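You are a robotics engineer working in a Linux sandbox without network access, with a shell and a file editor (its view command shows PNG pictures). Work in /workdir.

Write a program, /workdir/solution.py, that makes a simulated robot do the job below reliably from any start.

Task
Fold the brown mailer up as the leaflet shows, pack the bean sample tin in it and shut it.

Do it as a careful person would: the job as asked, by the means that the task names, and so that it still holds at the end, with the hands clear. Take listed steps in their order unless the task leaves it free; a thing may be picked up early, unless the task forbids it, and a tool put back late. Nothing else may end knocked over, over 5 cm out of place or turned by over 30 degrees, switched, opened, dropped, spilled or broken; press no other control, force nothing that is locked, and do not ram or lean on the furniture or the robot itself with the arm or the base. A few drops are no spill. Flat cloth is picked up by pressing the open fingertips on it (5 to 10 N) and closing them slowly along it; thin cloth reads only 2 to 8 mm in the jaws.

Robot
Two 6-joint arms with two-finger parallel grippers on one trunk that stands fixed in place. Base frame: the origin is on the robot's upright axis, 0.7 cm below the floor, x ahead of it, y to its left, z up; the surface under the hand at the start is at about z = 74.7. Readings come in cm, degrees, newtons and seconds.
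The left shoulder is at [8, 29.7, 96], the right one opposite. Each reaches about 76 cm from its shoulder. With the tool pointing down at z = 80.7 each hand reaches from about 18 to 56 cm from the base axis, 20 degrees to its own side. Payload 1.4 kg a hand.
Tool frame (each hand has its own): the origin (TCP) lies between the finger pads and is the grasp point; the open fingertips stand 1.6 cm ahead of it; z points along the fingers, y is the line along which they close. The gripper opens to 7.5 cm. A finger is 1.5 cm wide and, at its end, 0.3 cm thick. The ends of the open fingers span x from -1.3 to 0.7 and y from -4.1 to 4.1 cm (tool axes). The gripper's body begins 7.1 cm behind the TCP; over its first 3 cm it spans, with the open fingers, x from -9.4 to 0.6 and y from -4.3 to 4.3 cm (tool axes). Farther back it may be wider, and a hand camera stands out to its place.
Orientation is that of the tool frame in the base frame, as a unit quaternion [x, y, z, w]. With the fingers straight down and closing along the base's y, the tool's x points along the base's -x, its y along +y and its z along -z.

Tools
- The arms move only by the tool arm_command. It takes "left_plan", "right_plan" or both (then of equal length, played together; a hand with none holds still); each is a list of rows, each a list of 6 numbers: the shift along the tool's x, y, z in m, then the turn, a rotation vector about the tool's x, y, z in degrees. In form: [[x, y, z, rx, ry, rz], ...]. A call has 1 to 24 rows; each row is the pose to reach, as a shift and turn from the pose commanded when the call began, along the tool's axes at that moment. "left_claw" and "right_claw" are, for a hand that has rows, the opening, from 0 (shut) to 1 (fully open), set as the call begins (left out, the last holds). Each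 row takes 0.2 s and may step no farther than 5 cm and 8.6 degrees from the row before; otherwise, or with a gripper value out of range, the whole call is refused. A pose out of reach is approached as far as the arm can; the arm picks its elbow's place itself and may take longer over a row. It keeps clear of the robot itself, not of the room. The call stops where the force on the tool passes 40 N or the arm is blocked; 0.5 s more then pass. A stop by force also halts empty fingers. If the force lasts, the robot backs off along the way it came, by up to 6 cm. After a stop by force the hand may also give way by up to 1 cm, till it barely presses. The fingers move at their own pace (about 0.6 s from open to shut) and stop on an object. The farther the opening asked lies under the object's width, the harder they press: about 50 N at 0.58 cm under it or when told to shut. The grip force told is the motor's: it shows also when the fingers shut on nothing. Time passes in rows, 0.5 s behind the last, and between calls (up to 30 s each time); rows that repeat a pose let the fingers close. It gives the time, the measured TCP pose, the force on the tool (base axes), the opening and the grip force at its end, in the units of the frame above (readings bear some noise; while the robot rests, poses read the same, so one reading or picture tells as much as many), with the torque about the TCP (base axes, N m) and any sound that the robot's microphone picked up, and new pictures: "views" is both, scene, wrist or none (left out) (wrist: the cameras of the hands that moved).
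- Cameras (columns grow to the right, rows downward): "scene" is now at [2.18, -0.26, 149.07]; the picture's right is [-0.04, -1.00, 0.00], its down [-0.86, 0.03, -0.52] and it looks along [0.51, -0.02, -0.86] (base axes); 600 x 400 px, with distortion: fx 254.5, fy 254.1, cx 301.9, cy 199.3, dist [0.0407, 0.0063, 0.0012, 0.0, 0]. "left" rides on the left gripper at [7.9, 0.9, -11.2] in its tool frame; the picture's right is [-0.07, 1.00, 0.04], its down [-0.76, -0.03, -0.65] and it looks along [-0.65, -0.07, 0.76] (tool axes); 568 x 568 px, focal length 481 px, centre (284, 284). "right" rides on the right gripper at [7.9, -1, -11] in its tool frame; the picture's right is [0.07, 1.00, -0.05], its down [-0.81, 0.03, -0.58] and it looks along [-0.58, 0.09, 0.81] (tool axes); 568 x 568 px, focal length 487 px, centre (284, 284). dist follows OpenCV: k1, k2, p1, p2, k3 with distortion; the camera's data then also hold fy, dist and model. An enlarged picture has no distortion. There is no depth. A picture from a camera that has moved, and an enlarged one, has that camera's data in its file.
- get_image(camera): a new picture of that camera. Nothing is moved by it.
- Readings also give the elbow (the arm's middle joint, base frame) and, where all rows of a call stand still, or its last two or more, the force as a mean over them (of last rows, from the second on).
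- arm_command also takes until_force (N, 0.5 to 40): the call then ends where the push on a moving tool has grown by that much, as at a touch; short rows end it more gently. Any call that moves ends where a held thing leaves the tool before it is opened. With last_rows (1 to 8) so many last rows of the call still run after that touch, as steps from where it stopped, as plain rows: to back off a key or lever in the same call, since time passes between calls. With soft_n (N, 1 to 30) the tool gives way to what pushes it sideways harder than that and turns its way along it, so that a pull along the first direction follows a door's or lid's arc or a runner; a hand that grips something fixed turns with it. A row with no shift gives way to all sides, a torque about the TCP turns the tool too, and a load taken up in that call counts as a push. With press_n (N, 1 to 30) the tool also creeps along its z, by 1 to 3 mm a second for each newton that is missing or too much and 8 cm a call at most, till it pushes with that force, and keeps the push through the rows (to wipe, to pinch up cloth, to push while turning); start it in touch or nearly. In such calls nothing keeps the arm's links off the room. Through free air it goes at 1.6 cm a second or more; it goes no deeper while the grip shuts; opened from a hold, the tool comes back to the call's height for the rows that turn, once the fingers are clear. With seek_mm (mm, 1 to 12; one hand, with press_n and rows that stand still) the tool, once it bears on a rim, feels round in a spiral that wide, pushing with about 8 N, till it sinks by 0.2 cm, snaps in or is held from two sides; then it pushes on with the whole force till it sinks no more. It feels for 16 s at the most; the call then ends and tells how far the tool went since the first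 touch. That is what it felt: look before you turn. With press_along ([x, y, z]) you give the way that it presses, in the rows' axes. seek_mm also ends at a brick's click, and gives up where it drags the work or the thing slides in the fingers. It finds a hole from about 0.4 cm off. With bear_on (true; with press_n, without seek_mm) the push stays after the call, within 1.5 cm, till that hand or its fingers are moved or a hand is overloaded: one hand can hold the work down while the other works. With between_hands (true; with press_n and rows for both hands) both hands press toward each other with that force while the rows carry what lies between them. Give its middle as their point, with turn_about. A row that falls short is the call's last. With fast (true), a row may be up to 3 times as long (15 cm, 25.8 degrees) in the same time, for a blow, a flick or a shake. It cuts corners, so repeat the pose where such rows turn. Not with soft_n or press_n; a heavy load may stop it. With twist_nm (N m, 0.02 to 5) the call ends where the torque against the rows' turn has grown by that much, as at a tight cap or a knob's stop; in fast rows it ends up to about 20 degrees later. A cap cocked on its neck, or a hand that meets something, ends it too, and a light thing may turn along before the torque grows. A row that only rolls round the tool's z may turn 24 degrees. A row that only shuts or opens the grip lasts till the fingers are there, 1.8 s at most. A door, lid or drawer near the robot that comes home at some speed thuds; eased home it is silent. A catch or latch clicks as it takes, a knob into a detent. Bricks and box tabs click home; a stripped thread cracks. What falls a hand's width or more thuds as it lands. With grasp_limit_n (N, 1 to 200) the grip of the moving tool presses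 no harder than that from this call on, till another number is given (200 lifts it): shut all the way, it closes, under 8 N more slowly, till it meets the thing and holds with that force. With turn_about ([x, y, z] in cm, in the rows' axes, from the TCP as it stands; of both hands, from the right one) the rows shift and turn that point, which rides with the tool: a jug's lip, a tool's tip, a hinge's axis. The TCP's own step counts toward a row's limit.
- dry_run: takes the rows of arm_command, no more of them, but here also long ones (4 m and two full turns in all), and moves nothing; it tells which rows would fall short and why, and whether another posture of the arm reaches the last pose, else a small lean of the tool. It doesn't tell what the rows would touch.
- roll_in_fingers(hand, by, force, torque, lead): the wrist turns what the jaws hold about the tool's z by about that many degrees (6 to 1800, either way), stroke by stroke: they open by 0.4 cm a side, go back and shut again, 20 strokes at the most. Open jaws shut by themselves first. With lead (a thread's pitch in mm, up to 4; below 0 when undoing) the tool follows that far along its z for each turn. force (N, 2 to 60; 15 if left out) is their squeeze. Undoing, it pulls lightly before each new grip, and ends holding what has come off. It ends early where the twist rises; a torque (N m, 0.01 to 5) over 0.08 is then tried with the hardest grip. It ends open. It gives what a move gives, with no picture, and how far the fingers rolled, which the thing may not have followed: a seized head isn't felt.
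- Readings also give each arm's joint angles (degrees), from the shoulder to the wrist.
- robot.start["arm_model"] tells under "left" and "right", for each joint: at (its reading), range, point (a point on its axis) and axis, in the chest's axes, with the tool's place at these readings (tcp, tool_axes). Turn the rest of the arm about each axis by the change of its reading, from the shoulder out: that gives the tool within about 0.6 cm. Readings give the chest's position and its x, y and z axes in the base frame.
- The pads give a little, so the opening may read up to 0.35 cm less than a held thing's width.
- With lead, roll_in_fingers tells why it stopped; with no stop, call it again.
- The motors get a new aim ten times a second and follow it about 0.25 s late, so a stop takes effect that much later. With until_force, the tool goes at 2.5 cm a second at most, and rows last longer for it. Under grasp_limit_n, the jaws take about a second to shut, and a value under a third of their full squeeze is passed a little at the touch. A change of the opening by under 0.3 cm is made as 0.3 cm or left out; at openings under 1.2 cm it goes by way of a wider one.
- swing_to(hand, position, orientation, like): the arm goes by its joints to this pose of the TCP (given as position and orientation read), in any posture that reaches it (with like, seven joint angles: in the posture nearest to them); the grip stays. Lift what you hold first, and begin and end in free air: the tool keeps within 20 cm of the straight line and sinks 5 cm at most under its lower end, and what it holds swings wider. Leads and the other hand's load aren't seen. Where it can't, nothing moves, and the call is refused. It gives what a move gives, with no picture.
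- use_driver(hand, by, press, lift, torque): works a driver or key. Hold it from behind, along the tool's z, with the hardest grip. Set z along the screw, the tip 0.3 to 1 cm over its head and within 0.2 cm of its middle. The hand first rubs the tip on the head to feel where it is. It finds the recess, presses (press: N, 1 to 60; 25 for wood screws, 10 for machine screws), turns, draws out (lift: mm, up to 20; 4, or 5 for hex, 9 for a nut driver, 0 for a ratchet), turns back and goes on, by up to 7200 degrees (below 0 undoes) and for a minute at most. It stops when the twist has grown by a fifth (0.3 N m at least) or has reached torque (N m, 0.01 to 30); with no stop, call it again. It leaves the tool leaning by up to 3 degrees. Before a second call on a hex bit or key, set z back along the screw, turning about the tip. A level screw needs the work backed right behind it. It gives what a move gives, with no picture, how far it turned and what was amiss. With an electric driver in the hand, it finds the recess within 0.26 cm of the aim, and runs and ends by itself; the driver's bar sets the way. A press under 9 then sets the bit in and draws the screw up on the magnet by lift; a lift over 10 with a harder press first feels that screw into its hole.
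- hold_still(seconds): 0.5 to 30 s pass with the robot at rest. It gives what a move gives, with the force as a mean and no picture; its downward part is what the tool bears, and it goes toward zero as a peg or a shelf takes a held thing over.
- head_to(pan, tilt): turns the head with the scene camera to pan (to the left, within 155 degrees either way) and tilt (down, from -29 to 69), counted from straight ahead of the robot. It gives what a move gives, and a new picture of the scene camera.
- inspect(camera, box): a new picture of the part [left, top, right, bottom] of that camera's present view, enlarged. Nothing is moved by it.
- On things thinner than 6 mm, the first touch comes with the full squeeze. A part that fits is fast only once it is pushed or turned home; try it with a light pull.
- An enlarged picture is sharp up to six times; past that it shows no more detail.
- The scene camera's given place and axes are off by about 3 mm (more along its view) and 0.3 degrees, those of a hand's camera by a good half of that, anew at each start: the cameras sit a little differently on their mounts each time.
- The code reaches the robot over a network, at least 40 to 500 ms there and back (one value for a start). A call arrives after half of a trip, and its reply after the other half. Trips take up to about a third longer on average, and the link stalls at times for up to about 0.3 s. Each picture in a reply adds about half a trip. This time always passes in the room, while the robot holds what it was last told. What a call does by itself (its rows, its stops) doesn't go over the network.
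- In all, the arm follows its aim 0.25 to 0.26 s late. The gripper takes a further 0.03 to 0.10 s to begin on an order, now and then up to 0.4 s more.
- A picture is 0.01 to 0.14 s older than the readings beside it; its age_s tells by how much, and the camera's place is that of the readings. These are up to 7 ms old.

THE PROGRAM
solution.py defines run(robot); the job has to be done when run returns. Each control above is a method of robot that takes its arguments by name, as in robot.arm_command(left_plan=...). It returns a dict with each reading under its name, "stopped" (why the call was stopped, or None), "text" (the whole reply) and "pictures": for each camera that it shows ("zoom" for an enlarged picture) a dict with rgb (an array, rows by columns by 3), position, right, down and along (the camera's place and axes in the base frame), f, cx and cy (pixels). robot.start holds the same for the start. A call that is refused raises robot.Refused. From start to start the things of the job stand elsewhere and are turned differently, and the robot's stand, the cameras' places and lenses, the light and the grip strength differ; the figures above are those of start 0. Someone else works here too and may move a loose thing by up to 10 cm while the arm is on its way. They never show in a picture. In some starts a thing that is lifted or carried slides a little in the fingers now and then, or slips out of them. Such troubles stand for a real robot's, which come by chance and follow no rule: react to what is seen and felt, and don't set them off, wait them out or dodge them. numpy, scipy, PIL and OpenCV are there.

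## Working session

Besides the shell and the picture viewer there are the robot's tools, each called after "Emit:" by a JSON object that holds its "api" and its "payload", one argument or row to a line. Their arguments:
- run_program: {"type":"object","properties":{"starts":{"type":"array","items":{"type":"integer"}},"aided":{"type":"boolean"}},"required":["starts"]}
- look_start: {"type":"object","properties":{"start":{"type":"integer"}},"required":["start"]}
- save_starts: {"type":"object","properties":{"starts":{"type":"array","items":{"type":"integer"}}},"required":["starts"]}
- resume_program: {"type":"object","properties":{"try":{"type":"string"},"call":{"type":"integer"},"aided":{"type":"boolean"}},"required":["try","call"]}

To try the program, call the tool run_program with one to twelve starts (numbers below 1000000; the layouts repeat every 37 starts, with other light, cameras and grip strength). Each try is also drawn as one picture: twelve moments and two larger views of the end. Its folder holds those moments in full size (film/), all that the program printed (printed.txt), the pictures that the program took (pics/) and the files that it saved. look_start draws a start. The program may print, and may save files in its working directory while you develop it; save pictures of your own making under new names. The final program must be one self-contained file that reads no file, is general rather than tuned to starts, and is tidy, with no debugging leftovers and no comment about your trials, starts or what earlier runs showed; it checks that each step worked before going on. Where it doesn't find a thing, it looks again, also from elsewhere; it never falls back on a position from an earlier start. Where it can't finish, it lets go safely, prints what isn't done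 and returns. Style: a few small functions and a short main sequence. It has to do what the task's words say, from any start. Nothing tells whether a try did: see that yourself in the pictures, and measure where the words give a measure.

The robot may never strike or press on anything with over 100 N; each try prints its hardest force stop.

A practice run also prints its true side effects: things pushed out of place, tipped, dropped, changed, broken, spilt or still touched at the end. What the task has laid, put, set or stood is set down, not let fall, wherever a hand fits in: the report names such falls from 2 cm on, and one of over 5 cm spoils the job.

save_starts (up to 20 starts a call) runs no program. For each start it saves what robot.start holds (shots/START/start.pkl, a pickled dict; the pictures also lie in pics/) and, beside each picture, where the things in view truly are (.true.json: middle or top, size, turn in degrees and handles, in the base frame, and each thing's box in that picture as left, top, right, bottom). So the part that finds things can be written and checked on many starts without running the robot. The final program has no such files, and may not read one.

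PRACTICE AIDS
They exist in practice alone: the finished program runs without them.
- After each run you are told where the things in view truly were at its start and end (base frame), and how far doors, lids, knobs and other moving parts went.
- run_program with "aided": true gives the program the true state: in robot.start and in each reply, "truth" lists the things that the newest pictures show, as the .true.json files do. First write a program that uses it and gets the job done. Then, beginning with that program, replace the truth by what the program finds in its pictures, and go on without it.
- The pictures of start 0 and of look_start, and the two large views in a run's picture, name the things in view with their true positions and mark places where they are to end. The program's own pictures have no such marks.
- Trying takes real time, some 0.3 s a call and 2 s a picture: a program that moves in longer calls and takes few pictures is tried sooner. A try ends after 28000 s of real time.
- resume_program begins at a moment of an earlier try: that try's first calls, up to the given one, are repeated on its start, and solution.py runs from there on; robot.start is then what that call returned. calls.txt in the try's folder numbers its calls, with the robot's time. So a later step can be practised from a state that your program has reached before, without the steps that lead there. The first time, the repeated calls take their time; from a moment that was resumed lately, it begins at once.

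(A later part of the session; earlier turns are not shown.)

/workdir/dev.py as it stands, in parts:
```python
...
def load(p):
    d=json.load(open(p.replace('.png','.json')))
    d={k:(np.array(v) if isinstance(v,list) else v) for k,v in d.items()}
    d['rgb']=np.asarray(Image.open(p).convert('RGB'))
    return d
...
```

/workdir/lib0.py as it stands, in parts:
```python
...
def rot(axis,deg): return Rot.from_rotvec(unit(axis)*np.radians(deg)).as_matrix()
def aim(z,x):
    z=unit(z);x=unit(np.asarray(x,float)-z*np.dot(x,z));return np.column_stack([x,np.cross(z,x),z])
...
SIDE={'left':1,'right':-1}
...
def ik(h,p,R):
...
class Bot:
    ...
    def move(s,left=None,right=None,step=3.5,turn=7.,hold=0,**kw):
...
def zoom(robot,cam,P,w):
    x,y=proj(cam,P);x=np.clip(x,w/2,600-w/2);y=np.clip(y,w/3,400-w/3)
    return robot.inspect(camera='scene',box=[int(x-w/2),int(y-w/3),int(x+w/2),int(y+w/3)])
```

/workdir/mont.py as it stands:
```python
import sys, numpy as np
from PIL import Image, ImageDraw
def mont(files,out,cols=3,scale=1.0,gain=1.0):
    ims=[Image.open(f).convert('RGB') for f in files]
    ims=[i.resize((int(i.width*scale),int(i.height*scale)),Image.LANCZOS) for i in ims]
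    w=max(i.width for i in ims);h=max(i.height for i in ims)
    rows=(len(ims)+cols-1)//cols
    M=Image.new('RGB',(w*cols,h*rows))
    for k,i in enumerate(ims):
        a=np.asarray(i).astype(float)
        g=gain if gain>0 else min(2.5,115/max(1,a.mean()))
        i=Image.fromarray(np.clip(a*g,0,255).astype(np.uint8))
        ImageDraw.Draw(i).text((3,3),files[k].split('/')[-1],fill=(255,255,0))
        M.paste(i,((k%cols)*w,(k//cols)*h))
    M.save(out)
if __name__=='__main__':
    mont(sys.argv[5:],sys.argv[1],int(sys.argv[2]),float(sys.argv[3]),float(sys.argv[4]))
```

```bash
cd /workdir; d=$(ls -d runs/* | tail -1); cat $d/printed.txt; ls $d/pics/*.png | tr '\n' ' '; python3 mont.py /tmp/a.png 3 1 0 $d/pics/*zoom.png
```

```text
[44.3 17.9 78.5 82.9 90.4 43.7] [44.3, 17.8, 0.0, 78.7, 82.8, 90.4, 43.7]
[ 3.9 17.7 89.1 72.6 89.   3.5] [3.9, 17.7, 0.0, 89.1, 72.5, 89.0, 3.6]
 r t 2.8 p [ 31.08 -29.57  99.86] dp [ 1.08  0.43 -0.14] dR [ 0.8 -1.4 -0.6] F [4.6 1.  3. ] 
d [ 32.  -3. 124. -30.  32. -41.] 30.374558667160407
 l t 8.2 p [ 35.62  -3.8  111.83] dp [-0.38  0.2  -0.17] dR [0.6 1.3 0.6] F [-2.5  0.2 -0.5] 
[ 32.6  -4.4 124.2 -28.7  33.3 -40.3] [32.9, -4.3, 0.0, 123.7, -28.4, 33.5, -40.3] [0.641, 0.307, -0.297, 0.638]
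 l t 11.0 p [ 35.57  -3.79 111.85] dp [-0.43  0.21 -0.15] dR [0.5 1.2 0.4] F [-3.1  1.   0.4] 
b [ 27.   9. 112. -31.  27.  49.] 25.292786610550184
 l t 15.5 p [ 35.49  -4.03 111.59] dp [-0.51 -0.03 -0.41] dR [0.9 0.4 0.4] F [-5.9  2.1 -1.5] 
[ 27.8   7.5 113.3 -28.9  28.2  48.1] [28.0, 7.7, 0.0, 112.8, -28.6, 28.4, 48.0] [0.243, 0.67, -0.658, 0.244]
 l t 18.1 p [ 35.52  -3.98 111.73] dp [-0.48  0.02 -0.27] dR [0.6 0.4 0.3] F [-5.3  1.1 -1.2] 
a [ 27.  14. 117. -41.  27. 114.] 3.7220624446528774
 l t 22.5 p [ 35.91  -4.12 113.  ] dp [-0.09 -0.12  1.  ] dR [-0.2 -2.1  0.4] F [-0.1 -0.7  2.7] 
[ 27.1  12.6 116.3 -39.4  27.4 112.7] [27.3, 12.7, 0.0, 115.9, -39.3, 27.7, 112.9] [0.138, -0.692, 0.696, 0.134]
 l t 24.9 p [ 35.93  -4.12 113.02] dp [-0.07 -0.12  1.02] dR [-0.3 -1.8  0.4] F [-1.5  0.2  1. ] 
 l t 29.3 p [39.71 19.45 91.23] dp [-0.29 -0.55  1.23] dR [-2.1  0.3  0.8] F [0.1 0.  2.4] 
0.3 l t 30.4 p [39.99 19.81 90.9 ] dp [-0.31 -0.19  0.9 ] dR [-0.9 -0.   0.6] F [-1.9  0.7  1.2] 
0.6 l t 31.3 p [39.96 19.83 90.66] dp [-0.64 -0.17  0.66] dR [-0.8  0.5  0.6] F [-4.5  1.1  0. ] 
0.9 l t 32.3 p [40.18 19.87 90.43] dp [-0.72 -0.13  0.43] dR [-0.7  0.6  0.7] F [-7.5  2.  -0.7] 
1.2 l t 33.3 p [40.5  19.81 90.45] dp [-0.7  -0.19  0.45] dR [-0.8  0.3  0.6] F [-8.6  1.2 -0.4] 
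2 l t 34.2 p [41.76 19.56 90.41] dp [-0.24 -0.44  0.41] dR [-1.1 -0.7  0.3] F [-8.3  1.9 -0.5] 
1.7 l t 35.2 p [41.78 19.55 90.41] dp [ 0.08 -0.45  0.41] dR [-1.1 -0.8  0.3] F [-3.1 -0.1 -0.6] 
1.4 l t 36.2 p [41.79 19.54 90.42] dp [ 0.39 -0.46  0.42] dR [-1.1 -0.8  0.3] F [ 1.8 -0.2  1. ] 
1.1 l t 37.2 p [41.35 19.6  90.11] dp [ 0.25 -0.4   0.11] dR [-0.9 -0.   0.3] F [ 5.1 -1.5  1.1] 
0.8 l t 38.1 p [40.89 19.68 89.79] dp [ 0.09 -0.32 -0.21] dR [-0.7  0.9  0.3] F [ 5.8 -1.7  1.9] 
0 l t 39.1 p [39.55 19.91 89.15] dp [-0.45 -0.09 -0.85] dR [-0.2  2.7  0.2] F [ 7.2 -1.5  0.7] 
0.3 l t 40.1 p [39.71 20.03 89.25] dp [-0.29 -0.27 -0.75] dR [-0.3  2.4  0.3] F [ 7.5 -1.8  0.7] 
0.6 l t 41.1 p [39.7  20.09 89.35] dp [-0.3  -0.51 -0.65] dR [-0.3  2.3  0.3] F [ 6.6 -3.  -0.2] 
0.9 l t 42.0 p [39.58 20.38 89.23] dp [-0.42 -0.52 -0.77] dR [-0.3  2.4  0.3] F [ 7.9 -2.9  1.1] 
1.2 l t 43.0 p [39.6  20.76 89.29] dp [-0.4  -0.44 -0.71] dR [-0.3  2.4  0.3] F [ 8.4 -3.2  1. ] 
2 l t 44.0 p [39.5  21.63 89.21] dp [-0.5  -0.37 -0.79] dR [-0.3  2.5  0.5] F [ 7.2 -2.4  1.1] 
1.7 l t 45.0 p [39.51 21.59 89.21] dp [-0.49 -0.11 -0.79] dR [-0.3  2.4  0.3] F [ 3.8 -1.7 -1. ] 
1.4 l t 45.9 p [39.45 21.47 89.2 ] dp [-0.55  0.07 -0.8 ] dR [-0.3  2.5  0.2] F [ 3.3 -0.6 -0.5] 
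1.1 l t 46.9 p [39.43 21.36 89.23] dp [-0.57  0.26 -0.77] dR [-0.3  2.5  0.1] F [ 2.   0.2 -2.2] 
0.8 l t 47.9 p [39.36 21.1  89.25] dp [-0.64  0.3  -0.75] dR [-0.3  2.5 -0.1] F [ 2.1 -0.5 -2.1] 
0 l t 48.9 p [39.16 20.28 89.21] dp [-0.84  0.28 -0.79] dR [-0.3  2.5 -0.3] F [-0.6 -0.5 -2.1] 
0.3 l t 49.8 p [39.17 20.26 89.2 ] dp [-0.83  0.26 -0.5 ] dR [-0.3  2.5 -0.2] F [ 0.7  0.5 -0.5] 
0.6 l t 50.8 p [39.27 20.23 89.18] dp [-0.73  0.23 -0.22] dR [-0.3  2.2 -0.2] F [ 0.4  0.8 -0.1] 
0.9 l t 51.8 p [39.52 20.17 89.1 ] dp [-0.48  0.17  0.  ] dR [-0.6  1.6 -0.2] F [1.8 0.8 0.5] 
1.2 l t 52.8 p [39.75 20.12 89.06] dp [-0.25  0.12  0.26] dR [-0.6  1.1 -0.2] F [3.2 0.  0.3] 
2 l t 53.8 p [39.93 20.08 88.64] dp [-0.07  0.08  0.64] dR [-0.7  0.5 -0.2] F [ 2.6 -0.8  1.3] 
1.7 l t 54.8 p [40.03 20.03 88.62] dp [0.03 0.03 0.32] dR [-0.8  0.3 -0.2] F [1.1 1.1 0.3] 
1.4 l t 55.7 p [40.01 20.04 88.64] dp [0.01 0.04 0.04] dR [-0.8  0.3 -0.2] F [-0.2  1.3 -0.8] 
1.1 l t 56.7 p [39.98 20.05 88.65] dp [-0.02  0.05 -0.25] dR [-0.8  0.5 -0.2] F [-0.4  0.9 -0.8] 
0.8 l t 57.6 p [39.93 20.06 88.66] dp [-0.07  0.06 -0.54] dR [-0.8  0.5 -0.2] F [-0.9  1.1 -1.1] 
0 l t 58.6 p [39.92 20.08 89.14] dp [-0.08  0.08 -0.86] dR [-0.7  0.8 -0.2] F [-3.   1.4 -2.8] 
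runs/004_start3/pics/000_left.png runs/004_start3/pics/000_right.png runs/004_start3/pics/000_scene.png runs/004_start3/pics/001_scene.png runs/004_start3/pics/005_zoom.png runs/004_start3/pics/007_zoom.png runs/004_start3/pics/008_zoom.png runs/004_start3/pics/011_zoom.png runs/004_start3/pics/013_zoom.png runs/004_start3/pics/014_zoom.png runs/004_start3/pics/017_zoom.png runs/004_start3/pics/019_zoom.png runs/004_start3/pics/020_zoom.png runs/004_start3/pics/021_left.png 
```

View /tmp/a.png

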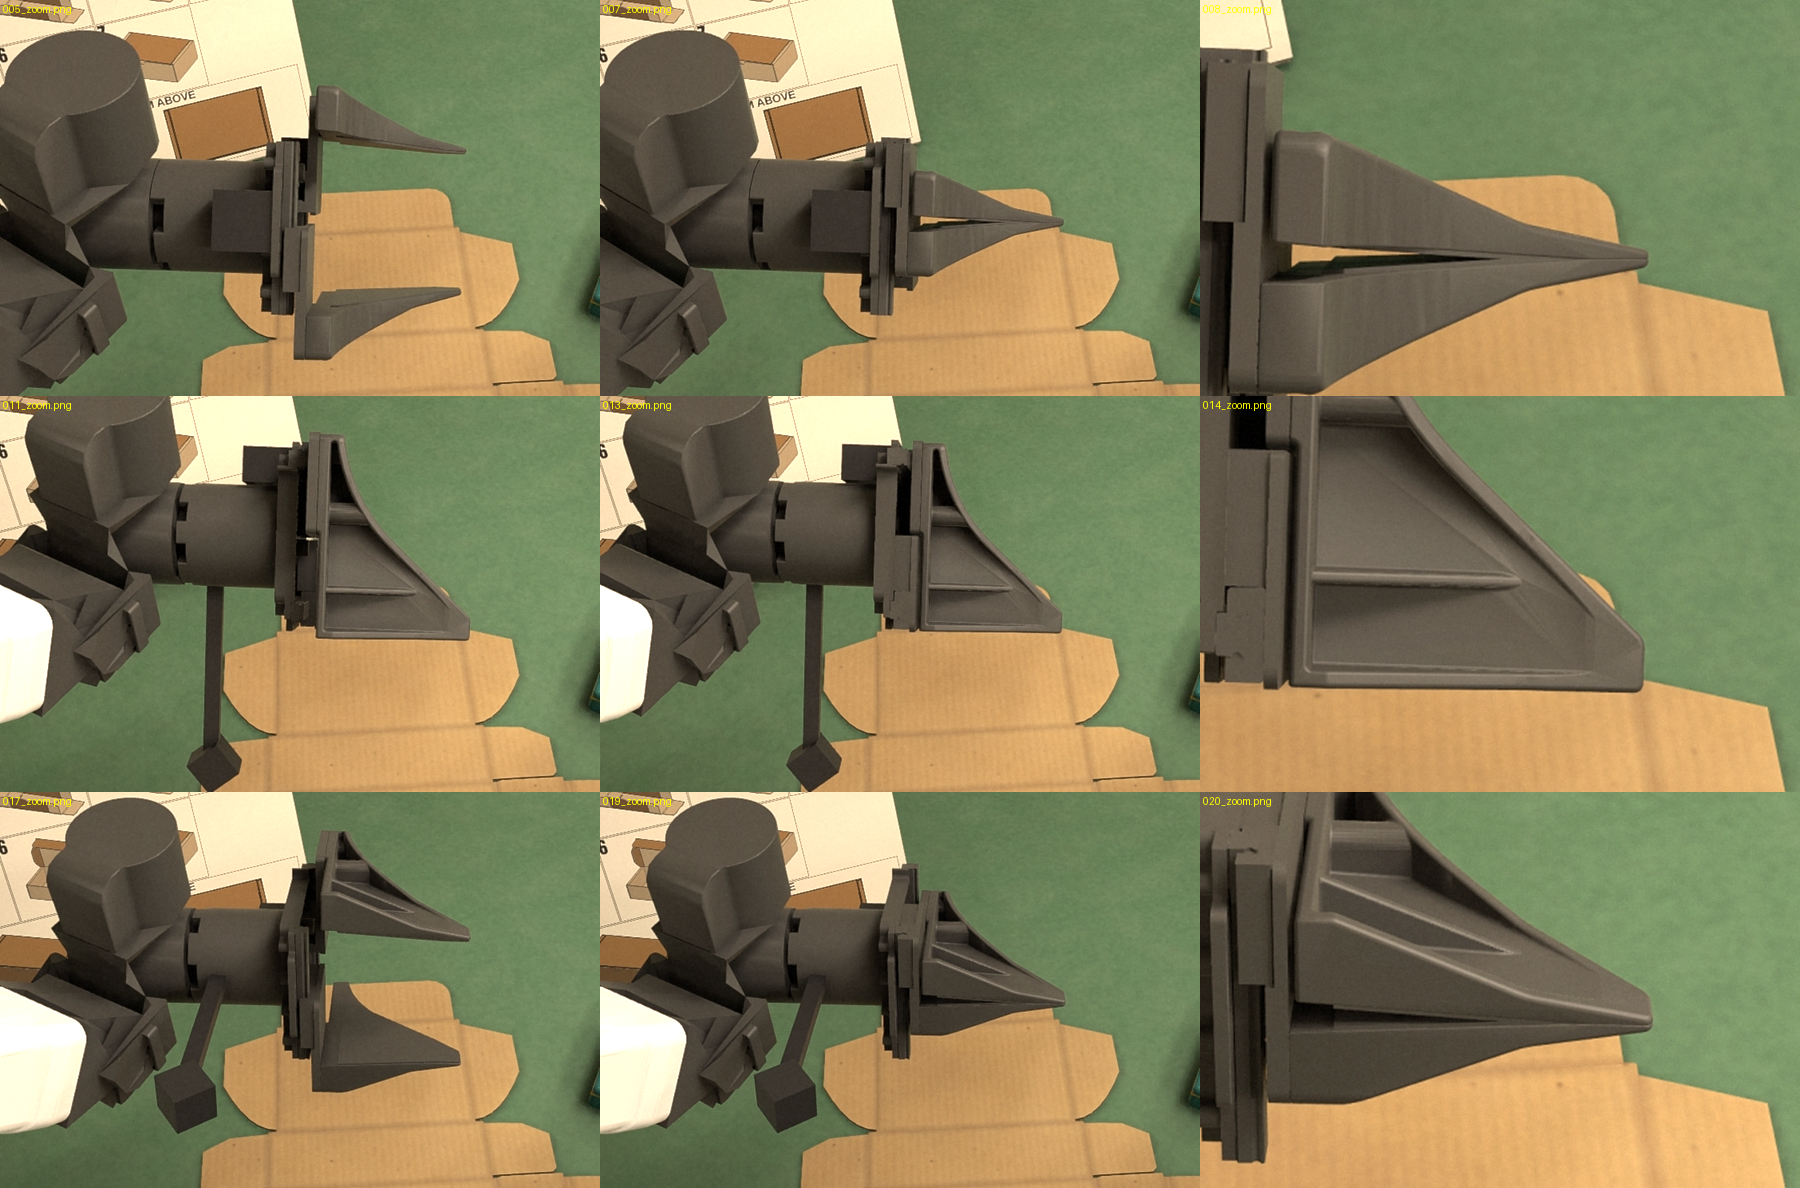

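```bash
cd /workdir; cat > e2.py <<'E'
def run(robot):
    b=Bot(robot);rng=np.random.default_rng(1)
    T={t['name']:t for t in robot.start['truth']};m=T['brown mailer'];O=np.array(m['centre'])
    cam=robot.head_to(pan=np.degrees(np.arctan2(O[1],O[0]))*.5,tilt=62)['pictures']['scene']
    D=aim([0,0,-1],[-1,0,0]);log=[]
    park={h:(np.array([26,SIDE[h]*36,102]),D) for h in SIDE}
    b.move(**park,left_claw=0,right_claw=0)
    r=zoom(robot,cam,O+[5,0,0],280);log.append(('zoom',None,r))
    for h in SIDE:
        for k in range(16):
            while True:
                P=O+[rng.uniform(-7,7),rng.uniform(-12,12),rng.uniform(4,9)]
                R=rot([0,0,1],rng.uniform(-70,70)-SIDE[h]*40)@D
                R=rot([rng.normal(),rng.normal(),0],rng.uniform(0,35))@R
                if ik(h,P,R)[1]>8: break
            b.move(**{h:(P,R)},hold=1,views='wrist');log.append((h,b.cmd[h],b.r))
            for j in range(2):
                b.move(**{h:(P+rng.normal(size=3)*.8,R)});log.append((h,b.cmd[h],b.r))
            b.move(**{h:b.cmd[h]});log.append((h,b.cmd[h],b.r))
        b.move(**{h:park[h]})
    pickle.dump((robot.start,log),open('log.pkl','wb'))
E
cat lib0.py e2.py > solution.py
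```

```text
(no output)
```

Emit:
{"api": "run_program", "payload": {
  "starts": [3,18],
  "aided": true
}}

```text
start 3: the program ran to its end; ended at 199 s after 133 calls; force stops 0; side effects: none; picture: runs/005_start3/film.png
truly, at the start (base frame, cm): brown mailer middle [37.5, -1.5, 75.0], turned -86.0 degrees; bean sample tin middle [57.6, -26.7, 76.5], turned -24.0 degrees; brown mailer inside top [37.9, -1.5, 75.1], turned -86.0 degrees; brown mailer right inner wall middle [38.9, -22.4, 75.0], turned to 0.0 degrees (shut 90.0, open 0.0); brown mailer right wall top middle [38.6, -18.9, 75.0], turned to 0.0 degrees (shut 90.0, open 0.0); brown mailer right outer wall middle [38.4, -15.5, 75.0], turned to 0.0 degrees (shut 90.0, open 0.0); brown mailer right front ear middle [28.7, -15.6, 75.0], turned to -0.0 degrees (shut 90.0, open 0.0); brown mailer left front ear middle [26.9, 11.3, 75.0], turned to -0.0 degrees (shut 90.0, open 0.0); brown mailer front wall middle [27.7, -2.2, 75.0], turned to 0.0 degrees (shut 90.0, open 0.0); brown mailer right back ear middle [48.0, -14.3, 75.0], turned to 0.0 degrees (shut 90.0, open 0.0); brown mailer left outer wall middle [36.5, 12.5, 75.0], turned to 0.0 degrees (shut 90.0, open 0.0); brown mailer left wall top middle [36.3, 15.9, 75.0], turned to 0.0 degrees (shut 90.0, open 0.0); brown mailer left inner wall middle [36.1, 19.4, 75.0], turned to 0.0 degrees (shut 90.0, open 0.0); brown mailer left back ear middle [46.2, 12.6, 75.0], turned to 0.0 degrees (shut 90.0, open 0.0); brown mailer back wall middle [47.3, -0.8, 75.0], turned to -0.0 degrees (shut 90.0, open 0.0); brown mailer right lid wing middle [57.8, -12.2, 75.0], turned to 0.0 degrees (shut 90.0, open 0.0)
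truly, at the end (base frame, cm): brown mailer middle [37.5, -1.5, 75.0], turned -86.0 degrees; bean sample tin middle [57.6, -26.7, 76.5], turned -24.0 degrees; brown mailer inside top [37.9, -1.5, 75.1], turned -86.0 degrees; brown mailer right inner wall middle [38.9, -22.4, 75.0], turned to 0.0 degrees (shut 90.0, open 0.0); brown mailer left inner wall middle [36.1, 19.4, 75.0], turned to 0.0 degrees (shut 90.0, open 0.0); brown mailer right front ear middle [28.7, -15.6, 75.0], turned to -0.0 degrees (shut 90.0, open 0.0); brown mailer right wall top middle [38.6, -18.9, 75.0], turned to 0.0 degrees (shut 90.0, open 0.0); brown mailer left wall top middle [36.3, 15.9, 75.0], turned to 0.0 degrees (shut 90.0, open 0.0); brown mailer right outer wall middle [38.4, -15.5, 75.0], turned to 0.0 degrees (shut 90.0, open 0.0); brown mailer left front ear middle [26.9, 11.3, 75.0], turned to -0.0 degrees (shut 90.0, open 0.0); brown mailer left outer wall middle [36.5, 12.5, 75.0], turned to 0.0 degrees (shut 90.0, open 0.0); brown mailer right back ear middle [48.0, -14.3, 75.0], turned to 0.0 degrees (shut 90.0, open 0.0); brown mailer left back ear middle [46.2, 12.6, 75.0], turned to 0.0 degrees (shut 90.0, open 0.0); brown mailer front wall middle [27.7, -2.2, 75.0], turned to 0.0 degrees (shut 90.0, open 0.0)
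truly, parts that move: brown mailer right inner wall turns from 90 (shut) to 0 (open) degrees: 0 at the start, 0 to 0 on the way, 0 at the end; brown mailer right wall top turns from 90 (shut) to 0 (open) degrees: 0 at the start, 0 to 0 on the way, 0 at the end; brown mailer right outer wall turns from 90 (shut) to 0 (open) degrees: 0 at the start, 0 to 0 on the way, 0 at the end; brown mailer right front ear turns from 90 (shut) to 0 (open) degrees: -0 at the start, -0 to -0 on the way, -0 at the end; brown mailer left front ear turns from 90 (shut) to 0 (open) degrees: -0 at the start, -0 to -0 on the way, -0 at the end; brown mailer front wall turns from 90 (shut) to 0 (open) degrees: 0 at the start, 0 to 0 on the way, 0 at the end; brown mailer right back ear turns from 90 (shut) to 0 (open) degrees: 0 at the start, 0 to 0 on the way, 0 at the end; brown mailer left outer wall turns from 90 (shut) to 0 (open) degrees: 0 at the start, 0 to 0 on the way, 0 at the end

start 18: the program ran to its end; ended at 201 s after 133 calls; force stops 0; side effects: none; picture: runs/005_start18/film.png
truly, at the start (base frame, cm): brown mailer middle [36.6, 10.4, 73.9], turned -54.0 degrees; bean sample tin middle [54.8, -18.5, 75.4], turned -71.0 degrees; brown mailer inside top [36.9, 10.6, 74.0], turned -54.0 degrees; brown mailer left outer wall middle [28.3, 21.6, 73.9], turned to 0.0 degrees (shut 90.0, open 0.0); brown mailer left back ear middle [36.4, 27.0, 73.9], turned to 0.0 degrees (shut 90.0, open 0.0); brown mailer left wall top middle [26.2, 24.5, 73.9], turned to 0.0 degrees (shut 90.0, open 0.0); brown mailer left inner wall middle [24.2, 27.2, 73.9], turned to 0.0 degrees (shut 90.0, open 0.0); brown mailer back wall middle [44.5, 16.2,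 73.9], turned to -0.0 degrees (shut 90.0, open 0.0); brown mailer left front ear middle [20.8, 15.5, 73.9], turned to -0.0 degrees (shut 90.0, open 0.0); brown mailer left lid wing middle [45.2, 31.7, 73.9], turned to 0.0 degrees (shut 90.0, open 0.0); brown mailer front wall middle [28.8, 4.6, 73.9], turned to 0.0 degrees (shut 90.0, open 0.0); brown mailer lid middle [52.3, 21.9, 73.9], turned to -0.0 degrees (shut 90.0, open 0.0); brown mailer right back ear middle [52.4, 5.3, 73.9], turned to 0.0 degrees (shut 90.0, open 0.0); brown mailer right outer wall middle [44.9, -0.9, 73.9], turned to 0.0 degrees (shut 90.0, open 0.0); brown mailer tuck flap middle [59.7, 27.4, 73.9], turned to -0.0 degrees (shut 90.0, open 0.0); brown mailer right lid wing middle [59.6, 12.3, 73.9], turned to 0.0 degrees (shut 90.0, open 0.0)
truly, at the end (base frame, cm): brown mailer middle [36.6, 10.4, 73.9], turned -54.0 degrees; bean sample tin middle [54.8, -18.5, 75.4], turned -71.0 degrees; brown mailer inside top [36.9, 10.6, 74.0], turned -54.0 degrees; brown mailer left inner wall middle [24.2, 27.2, 73.9], turned to 0.0 degrees (shut 90.0, open 0.0); brown mailer left wall top middle [26.2, 24.5, 73.9], turned to 0.0 degrees (shut 90.0, open 0.0); brown mailer left back ear middle [36.4, 27.0, 73.9], turned to 0.0 degrees (shut 90.0, open 0.0); brown mailer left outer wall middle [28.3, 21.6, 73.9], turned to 0.0 degrees (shut 90.0, open 0.0); brown mailer left lid wing middle [45.2, 31.7, 73.9], turned to 0.0 degrees (shut 90.0, open 0.0); brown mailer left front ear middle [20.8, 15.5, 73.9], turned to -0.0 degrees (shut 90.0, open 0.0); brown mailer back wall middle [44.5, 16.2, 73.9], turned to -0.0 degrees (shut 90.0, open 0.0); brown mailer lid middle [52.3, 21.9, 73.9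], turned to -0.0 degrees (shut 90.0, open 0.0); brown mailer front wall middle [28.8, 4.6, 73.9], turned to 0.0 degrees (shut 90.0, open 0.0); brown mailer right front ear middle [36.8, -6.2, 73.9], turned to -0.0 degrees (shut 90.0, open 0.0); brown mailer tuck flap middle [59.7, 27.4, 73.9], turned to -0.0 degrees (shut 90.0, open 0.0)
truly, parts that move: brown mailer left outer wall turns from 90 (shut) to 0 (open) degrees: 0 at the start, 0 to 0 on the way, 0 at the end; brown mailer left back ear turns from 90 (shut) to 0 (open) degrees: 0 at the start, 0 to 0 on the way, 0 at the end; brown mailer left wall top turns from 90 (shut) to 0 (open) degrees: 0 at the start, 0 to 0 on the way, 0 at the end; brown mailer left inner wall turns from 90 (shut) to 0 (open) degrees: 0 at the start, 0 to 0 on the way, 0 at the end; brown mailer back wall turns from 90 (shut) to 0 (open) degrees: -0 at the start, -0 to -0 on the way, -0 at the end; brown mailer left front ear turns from 90 (shut) to 0 (open) degrees: -0 at the start, -0 to -0 on the way, -0 at the end; brown mailer left lid wing turns from 90 (shut) to 0 (open) degrees: 0 at the start, 0 to 0 on the way, 0 at the end; brown mailer front wall turns from 90 (shut) to 0 (open) degrees: 0 at the start, 0 to 0 on the way, 0 at the end
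```

```bash
cd /workdir; cat > /tmp/id.py <<'E'
import sys,glob;sys.path.insert(0,'/workdir')
from lib0 import *
np.set_printoptions(precision=2,suppress=True,linewidth=160)
def jac(h,p,R):
    q0=ik(h,p,R)[0];A=np.zeros((6,6))
    for i in range(3):
        e=np.eye(3)[i]
        A[:,i]=np.radians(ik(h,p+e*.01,R)[0]-q0)/1e-4
        A[:,3+i]=np.radians(ik(h,p,rot(e,.01)@R)[0]-q0)/np.radians(.01)
    return np.linalg.inv(A)
for f in sorted(glob.glob('runs/*/log.pkl'))[-2:]:
  st,log=pickle.load(open(f,'rb'))
  for h in SIDE:
    E=[];T=[];Q=[]
    for hh,c,r in log:
        if hh!=h: continue
        p,R=np.array(r[h+'_position']),Rot.from_quat(r[h+'_orientation']).as_matrix()
        q=ik(h,p,R)[0];qc=ik(h,*c)[0]
        tau=jac(h,p,R).T@np.r_[r[h+'_ft_force'],r[h+'_torque']]
        E.append(q-qc);T.append(tau);Q.append(q)
    E,T,Q=map(np.array,(E,T,Q))
    print(f,h)
    for j in range(6):
        a=np.polyfit(E[:,j],T[:,j],1);d=np.sign(np.diff(Q[:,j],prepend=0))[::4];e=E[::4,j]
        print(j,'kp %.1f off %.2f deg res %.3f'%(a[0]*57.3,-a[1]/a[0],np.std(T[:,j]-np.polyval(a,E[:,j]))),'err+ %.2f(%.2f) err- %.2f(%.2f)'%(e[d>0].mean(),e[d>0].std(),e[d<0].mean(),e[d<0].std()),'creep',np.abs(Q[3::4,j]-Q[2::4,j]).mean().round(2))
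print(np.c_[np.diff(Q,axis=0),E[1:]][:20])
E
python3 /tmp/id.py
```

```text
runs/005_start18/log.pkl left
0 kp 26.7 off -0.08 deg res 0.406 err+ -0.25(0.21) err- 0.43(0.23) creep 0.06
1 kp -10.0 off 0.94 deg res 0.599 err+ -1.06(1.13) err- 1.26(0.89) creep 0.14
2 kp 92.9 off 0.05 deg res 0.851 err+ -0.23(0.77) err- 0.96(0.71) creep 0.08
3 kp -37.2 off -0.01 deg res 1.039 err+ -1.20(0.97) err- 0.49(1.27) creep 0.15
4 kp 6.5 off 0.40 deg res 0.196 err+ -0.87(0.65) err- 1.25(0.14) creep 0.05
5 kp 5.5 off -0.19 deg res 0.156 err+ -1.16(0.19) err- 1.10(0.09) creep 0.14
runs/005_start18/log.pkl right
0 kp 29.5 off 0.16 deg res 0.436 err+ -0.35(0.12) err- 0.39(0.23) creep 0.04
1 kp -16.6 off 0.73 deg res 0.735 err+ -0.26(1.71) err- 1.94(0.52) creep 0.12
2 kp 88.1 off 0.13 deg res 0.917 err+ -0.68(0.80) err- -0.27(1.00) creep 0.11
3 kp -41.3 off -0.10 deg res 1.160 err+ 0.28(1.37) err- 1.59(0.27) creep 0.21
4 kp 4.9 off -0.40 deg res 0.216 err+ -0.88(0.42) err- 0.92(0.78) creep 0.05
5 kp -1.3 off 1.63 deg res 0.169 err+ -1.16(0.18) err- 1.16(0.11) creep 0.1
runs/005_start3/log.pkl left
0 kp 56.4 off 0.01 deg res 0.457 err+ -0.29(0.20) err- 0.29(0.16) creep 0.08
1 kp -13.8 off 0.16 deg res 0.786 err+ -1.17(1.29) err- 1.93(0.27) creep 0.21
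2 kp 90.6 off 0.25 deg res 0.838 err+ -0.21(0.81) err- 1.11(1.07) creep 0.16
3 kp -50.5 off -0.20 deg res 1.012 err+ -1.34(0.91) err- 0.89(0.74) creep 0.5
4 kp 3.5 off -0.63 deg res 0.186 err+ -1.04(0.18) err- 1.11(0.13) creep 0.03
5 kp 2.8 off 0.43 deg res 0.164 err+ -0.92(0.36) err- 1.15(0.13) creep 0.14
runs/005_start3/log.pkl right
0 kp 26.7 off -0.10 deg res 0.334 err+ -0.30(0.13) err- 0.17(0.30) creep 0.04
1 kp -14.9 off 1.50 deg res 0.588 err+ -1.32(0.26) err- 1.19(1.09) creep 0.06
2 kp 91.9 off -0.05 deg res 0.708 err+ -0.02(0.87) err- 1.21(0.42) creep 0.13
3 kp -17.9 off 1.49 deg res 1.089 err+ -0.84(1.23) err- 0.27(1.22) creep 0.18
4 kp 2.9 off -0.01 deg res 0.135 err+ -0.84(0.61) err- 0.81(0.58) creep 0.03
5 kp 3.7 off 0.27 deg res 0.141 err+ -0.97(0.19) err- 0.92(0.19) creep 0.13
[[  0.03   0.01  -0.1    0.08   0.01   0.02  -0.47  -0.41   0.5    1.56   0.62   0.73]
 [  0.99   0.54  -0.02  -0.65  -0.01   0.05  -0.36  -1.     0.8    1.77   0.25  -0.03]
 [  0.03  -0.02   0.08  -0.16   0.06   0.02  -0.33  -1.02   0.87   1.61   0.31  -0.01]
 [-24.3   -4.86   4.44  12.09  -8.77 -25.23  -0.38   1.52   0.11  -1.35   0.79   0.66]
 [ -0.24   0.1    0.13  -0.13  -0.2   -0.75  -0.06  -1.05   0.56   0.75   0.69   0.48]
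 [  0.42  -0.03  -0.65   0.05   0.03   0.01  -0.76  -0.23   1.38  -1.28   0.51  -0.63]
 [  0.     0.06  -0.19   0.14  -0.12  -0.09  -0.76  -0.17   1.19  -1.14   0.39  -0.72]
 [ 13.67   9.29  -9.37 -18.71  24.83  71.89  -0.08  -1.59   1.81   0.81  -0.84  -0.94]
 [ -0.25  -0.14   0.02   0.08   0.16   0.19   0.21   0.29   0.49   0.33  -0.41  -0.28]
 [  0.52   1.05  -1.88  -0.06   0.27   0.46  -0.31  -1.56   1.75  -0.2   -0.68  -0.73]
 [  0.02   0.08  -0.04   0.05  -0.07   0.04  -0.3   -1.48   1.71  -0.15  -0.74  -0.69]
 [ 14.99   7.35 -10.5   29.23  18.92 -27.56  -0.37  -1.56   1.62  -1.79  -1.25   0.57]
 [ -0.37   0.43  -0.09   0.05   0.23  -1.06   0.3   -1.62   0.98  -0.01  -0.96   0.75]
 [  0.21   0.03  -0.33   1.55  -0.02  -0.02  -0.24   0.33   1.5   -1.72  -1.02  -0.17]
 [ -0.01  -0.07  -0.2    0.08  -0.02  -0.07  -0.25   0.26   1.3   -1.64  -1.04  -0.24]
 [-12.6   -4.44   1.77   4.82 -32.11 -31.69   0.22   1.14   0.81  -1.41   1.22   1.15]
 [  0.03  -0.1    0.53  -0.4   -0.36  -0.22   0.07   0.67  -0.78   0.67   0.85   0.74]
 [ -1.31  -1.96  -0.06   1.07  -0.03  -1.16   0.24   1.94  -0.78  -1.57   0.86   1.07]
 [ -0.06  -0.25   0.19   0.17  -0.03  -0.22   0.19   1.69  -0.59  -1.39   0.83   0.85]
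 [-11.6  -10.19  32.39 -39.24  17.73  62.54   0.35   1.66  -0.69   1.26  -1.14  -0.89]]
```

```bash
cd /workdir; python3 mont.py /tmp/a.png 4 0.7 0 $(ls runs/005_start3/pics/*left.png | sed -n 2,5p) $(ls runs/005_start18/pics/*right.png | sed -n 2,5p)
```

```text
(no output)
```

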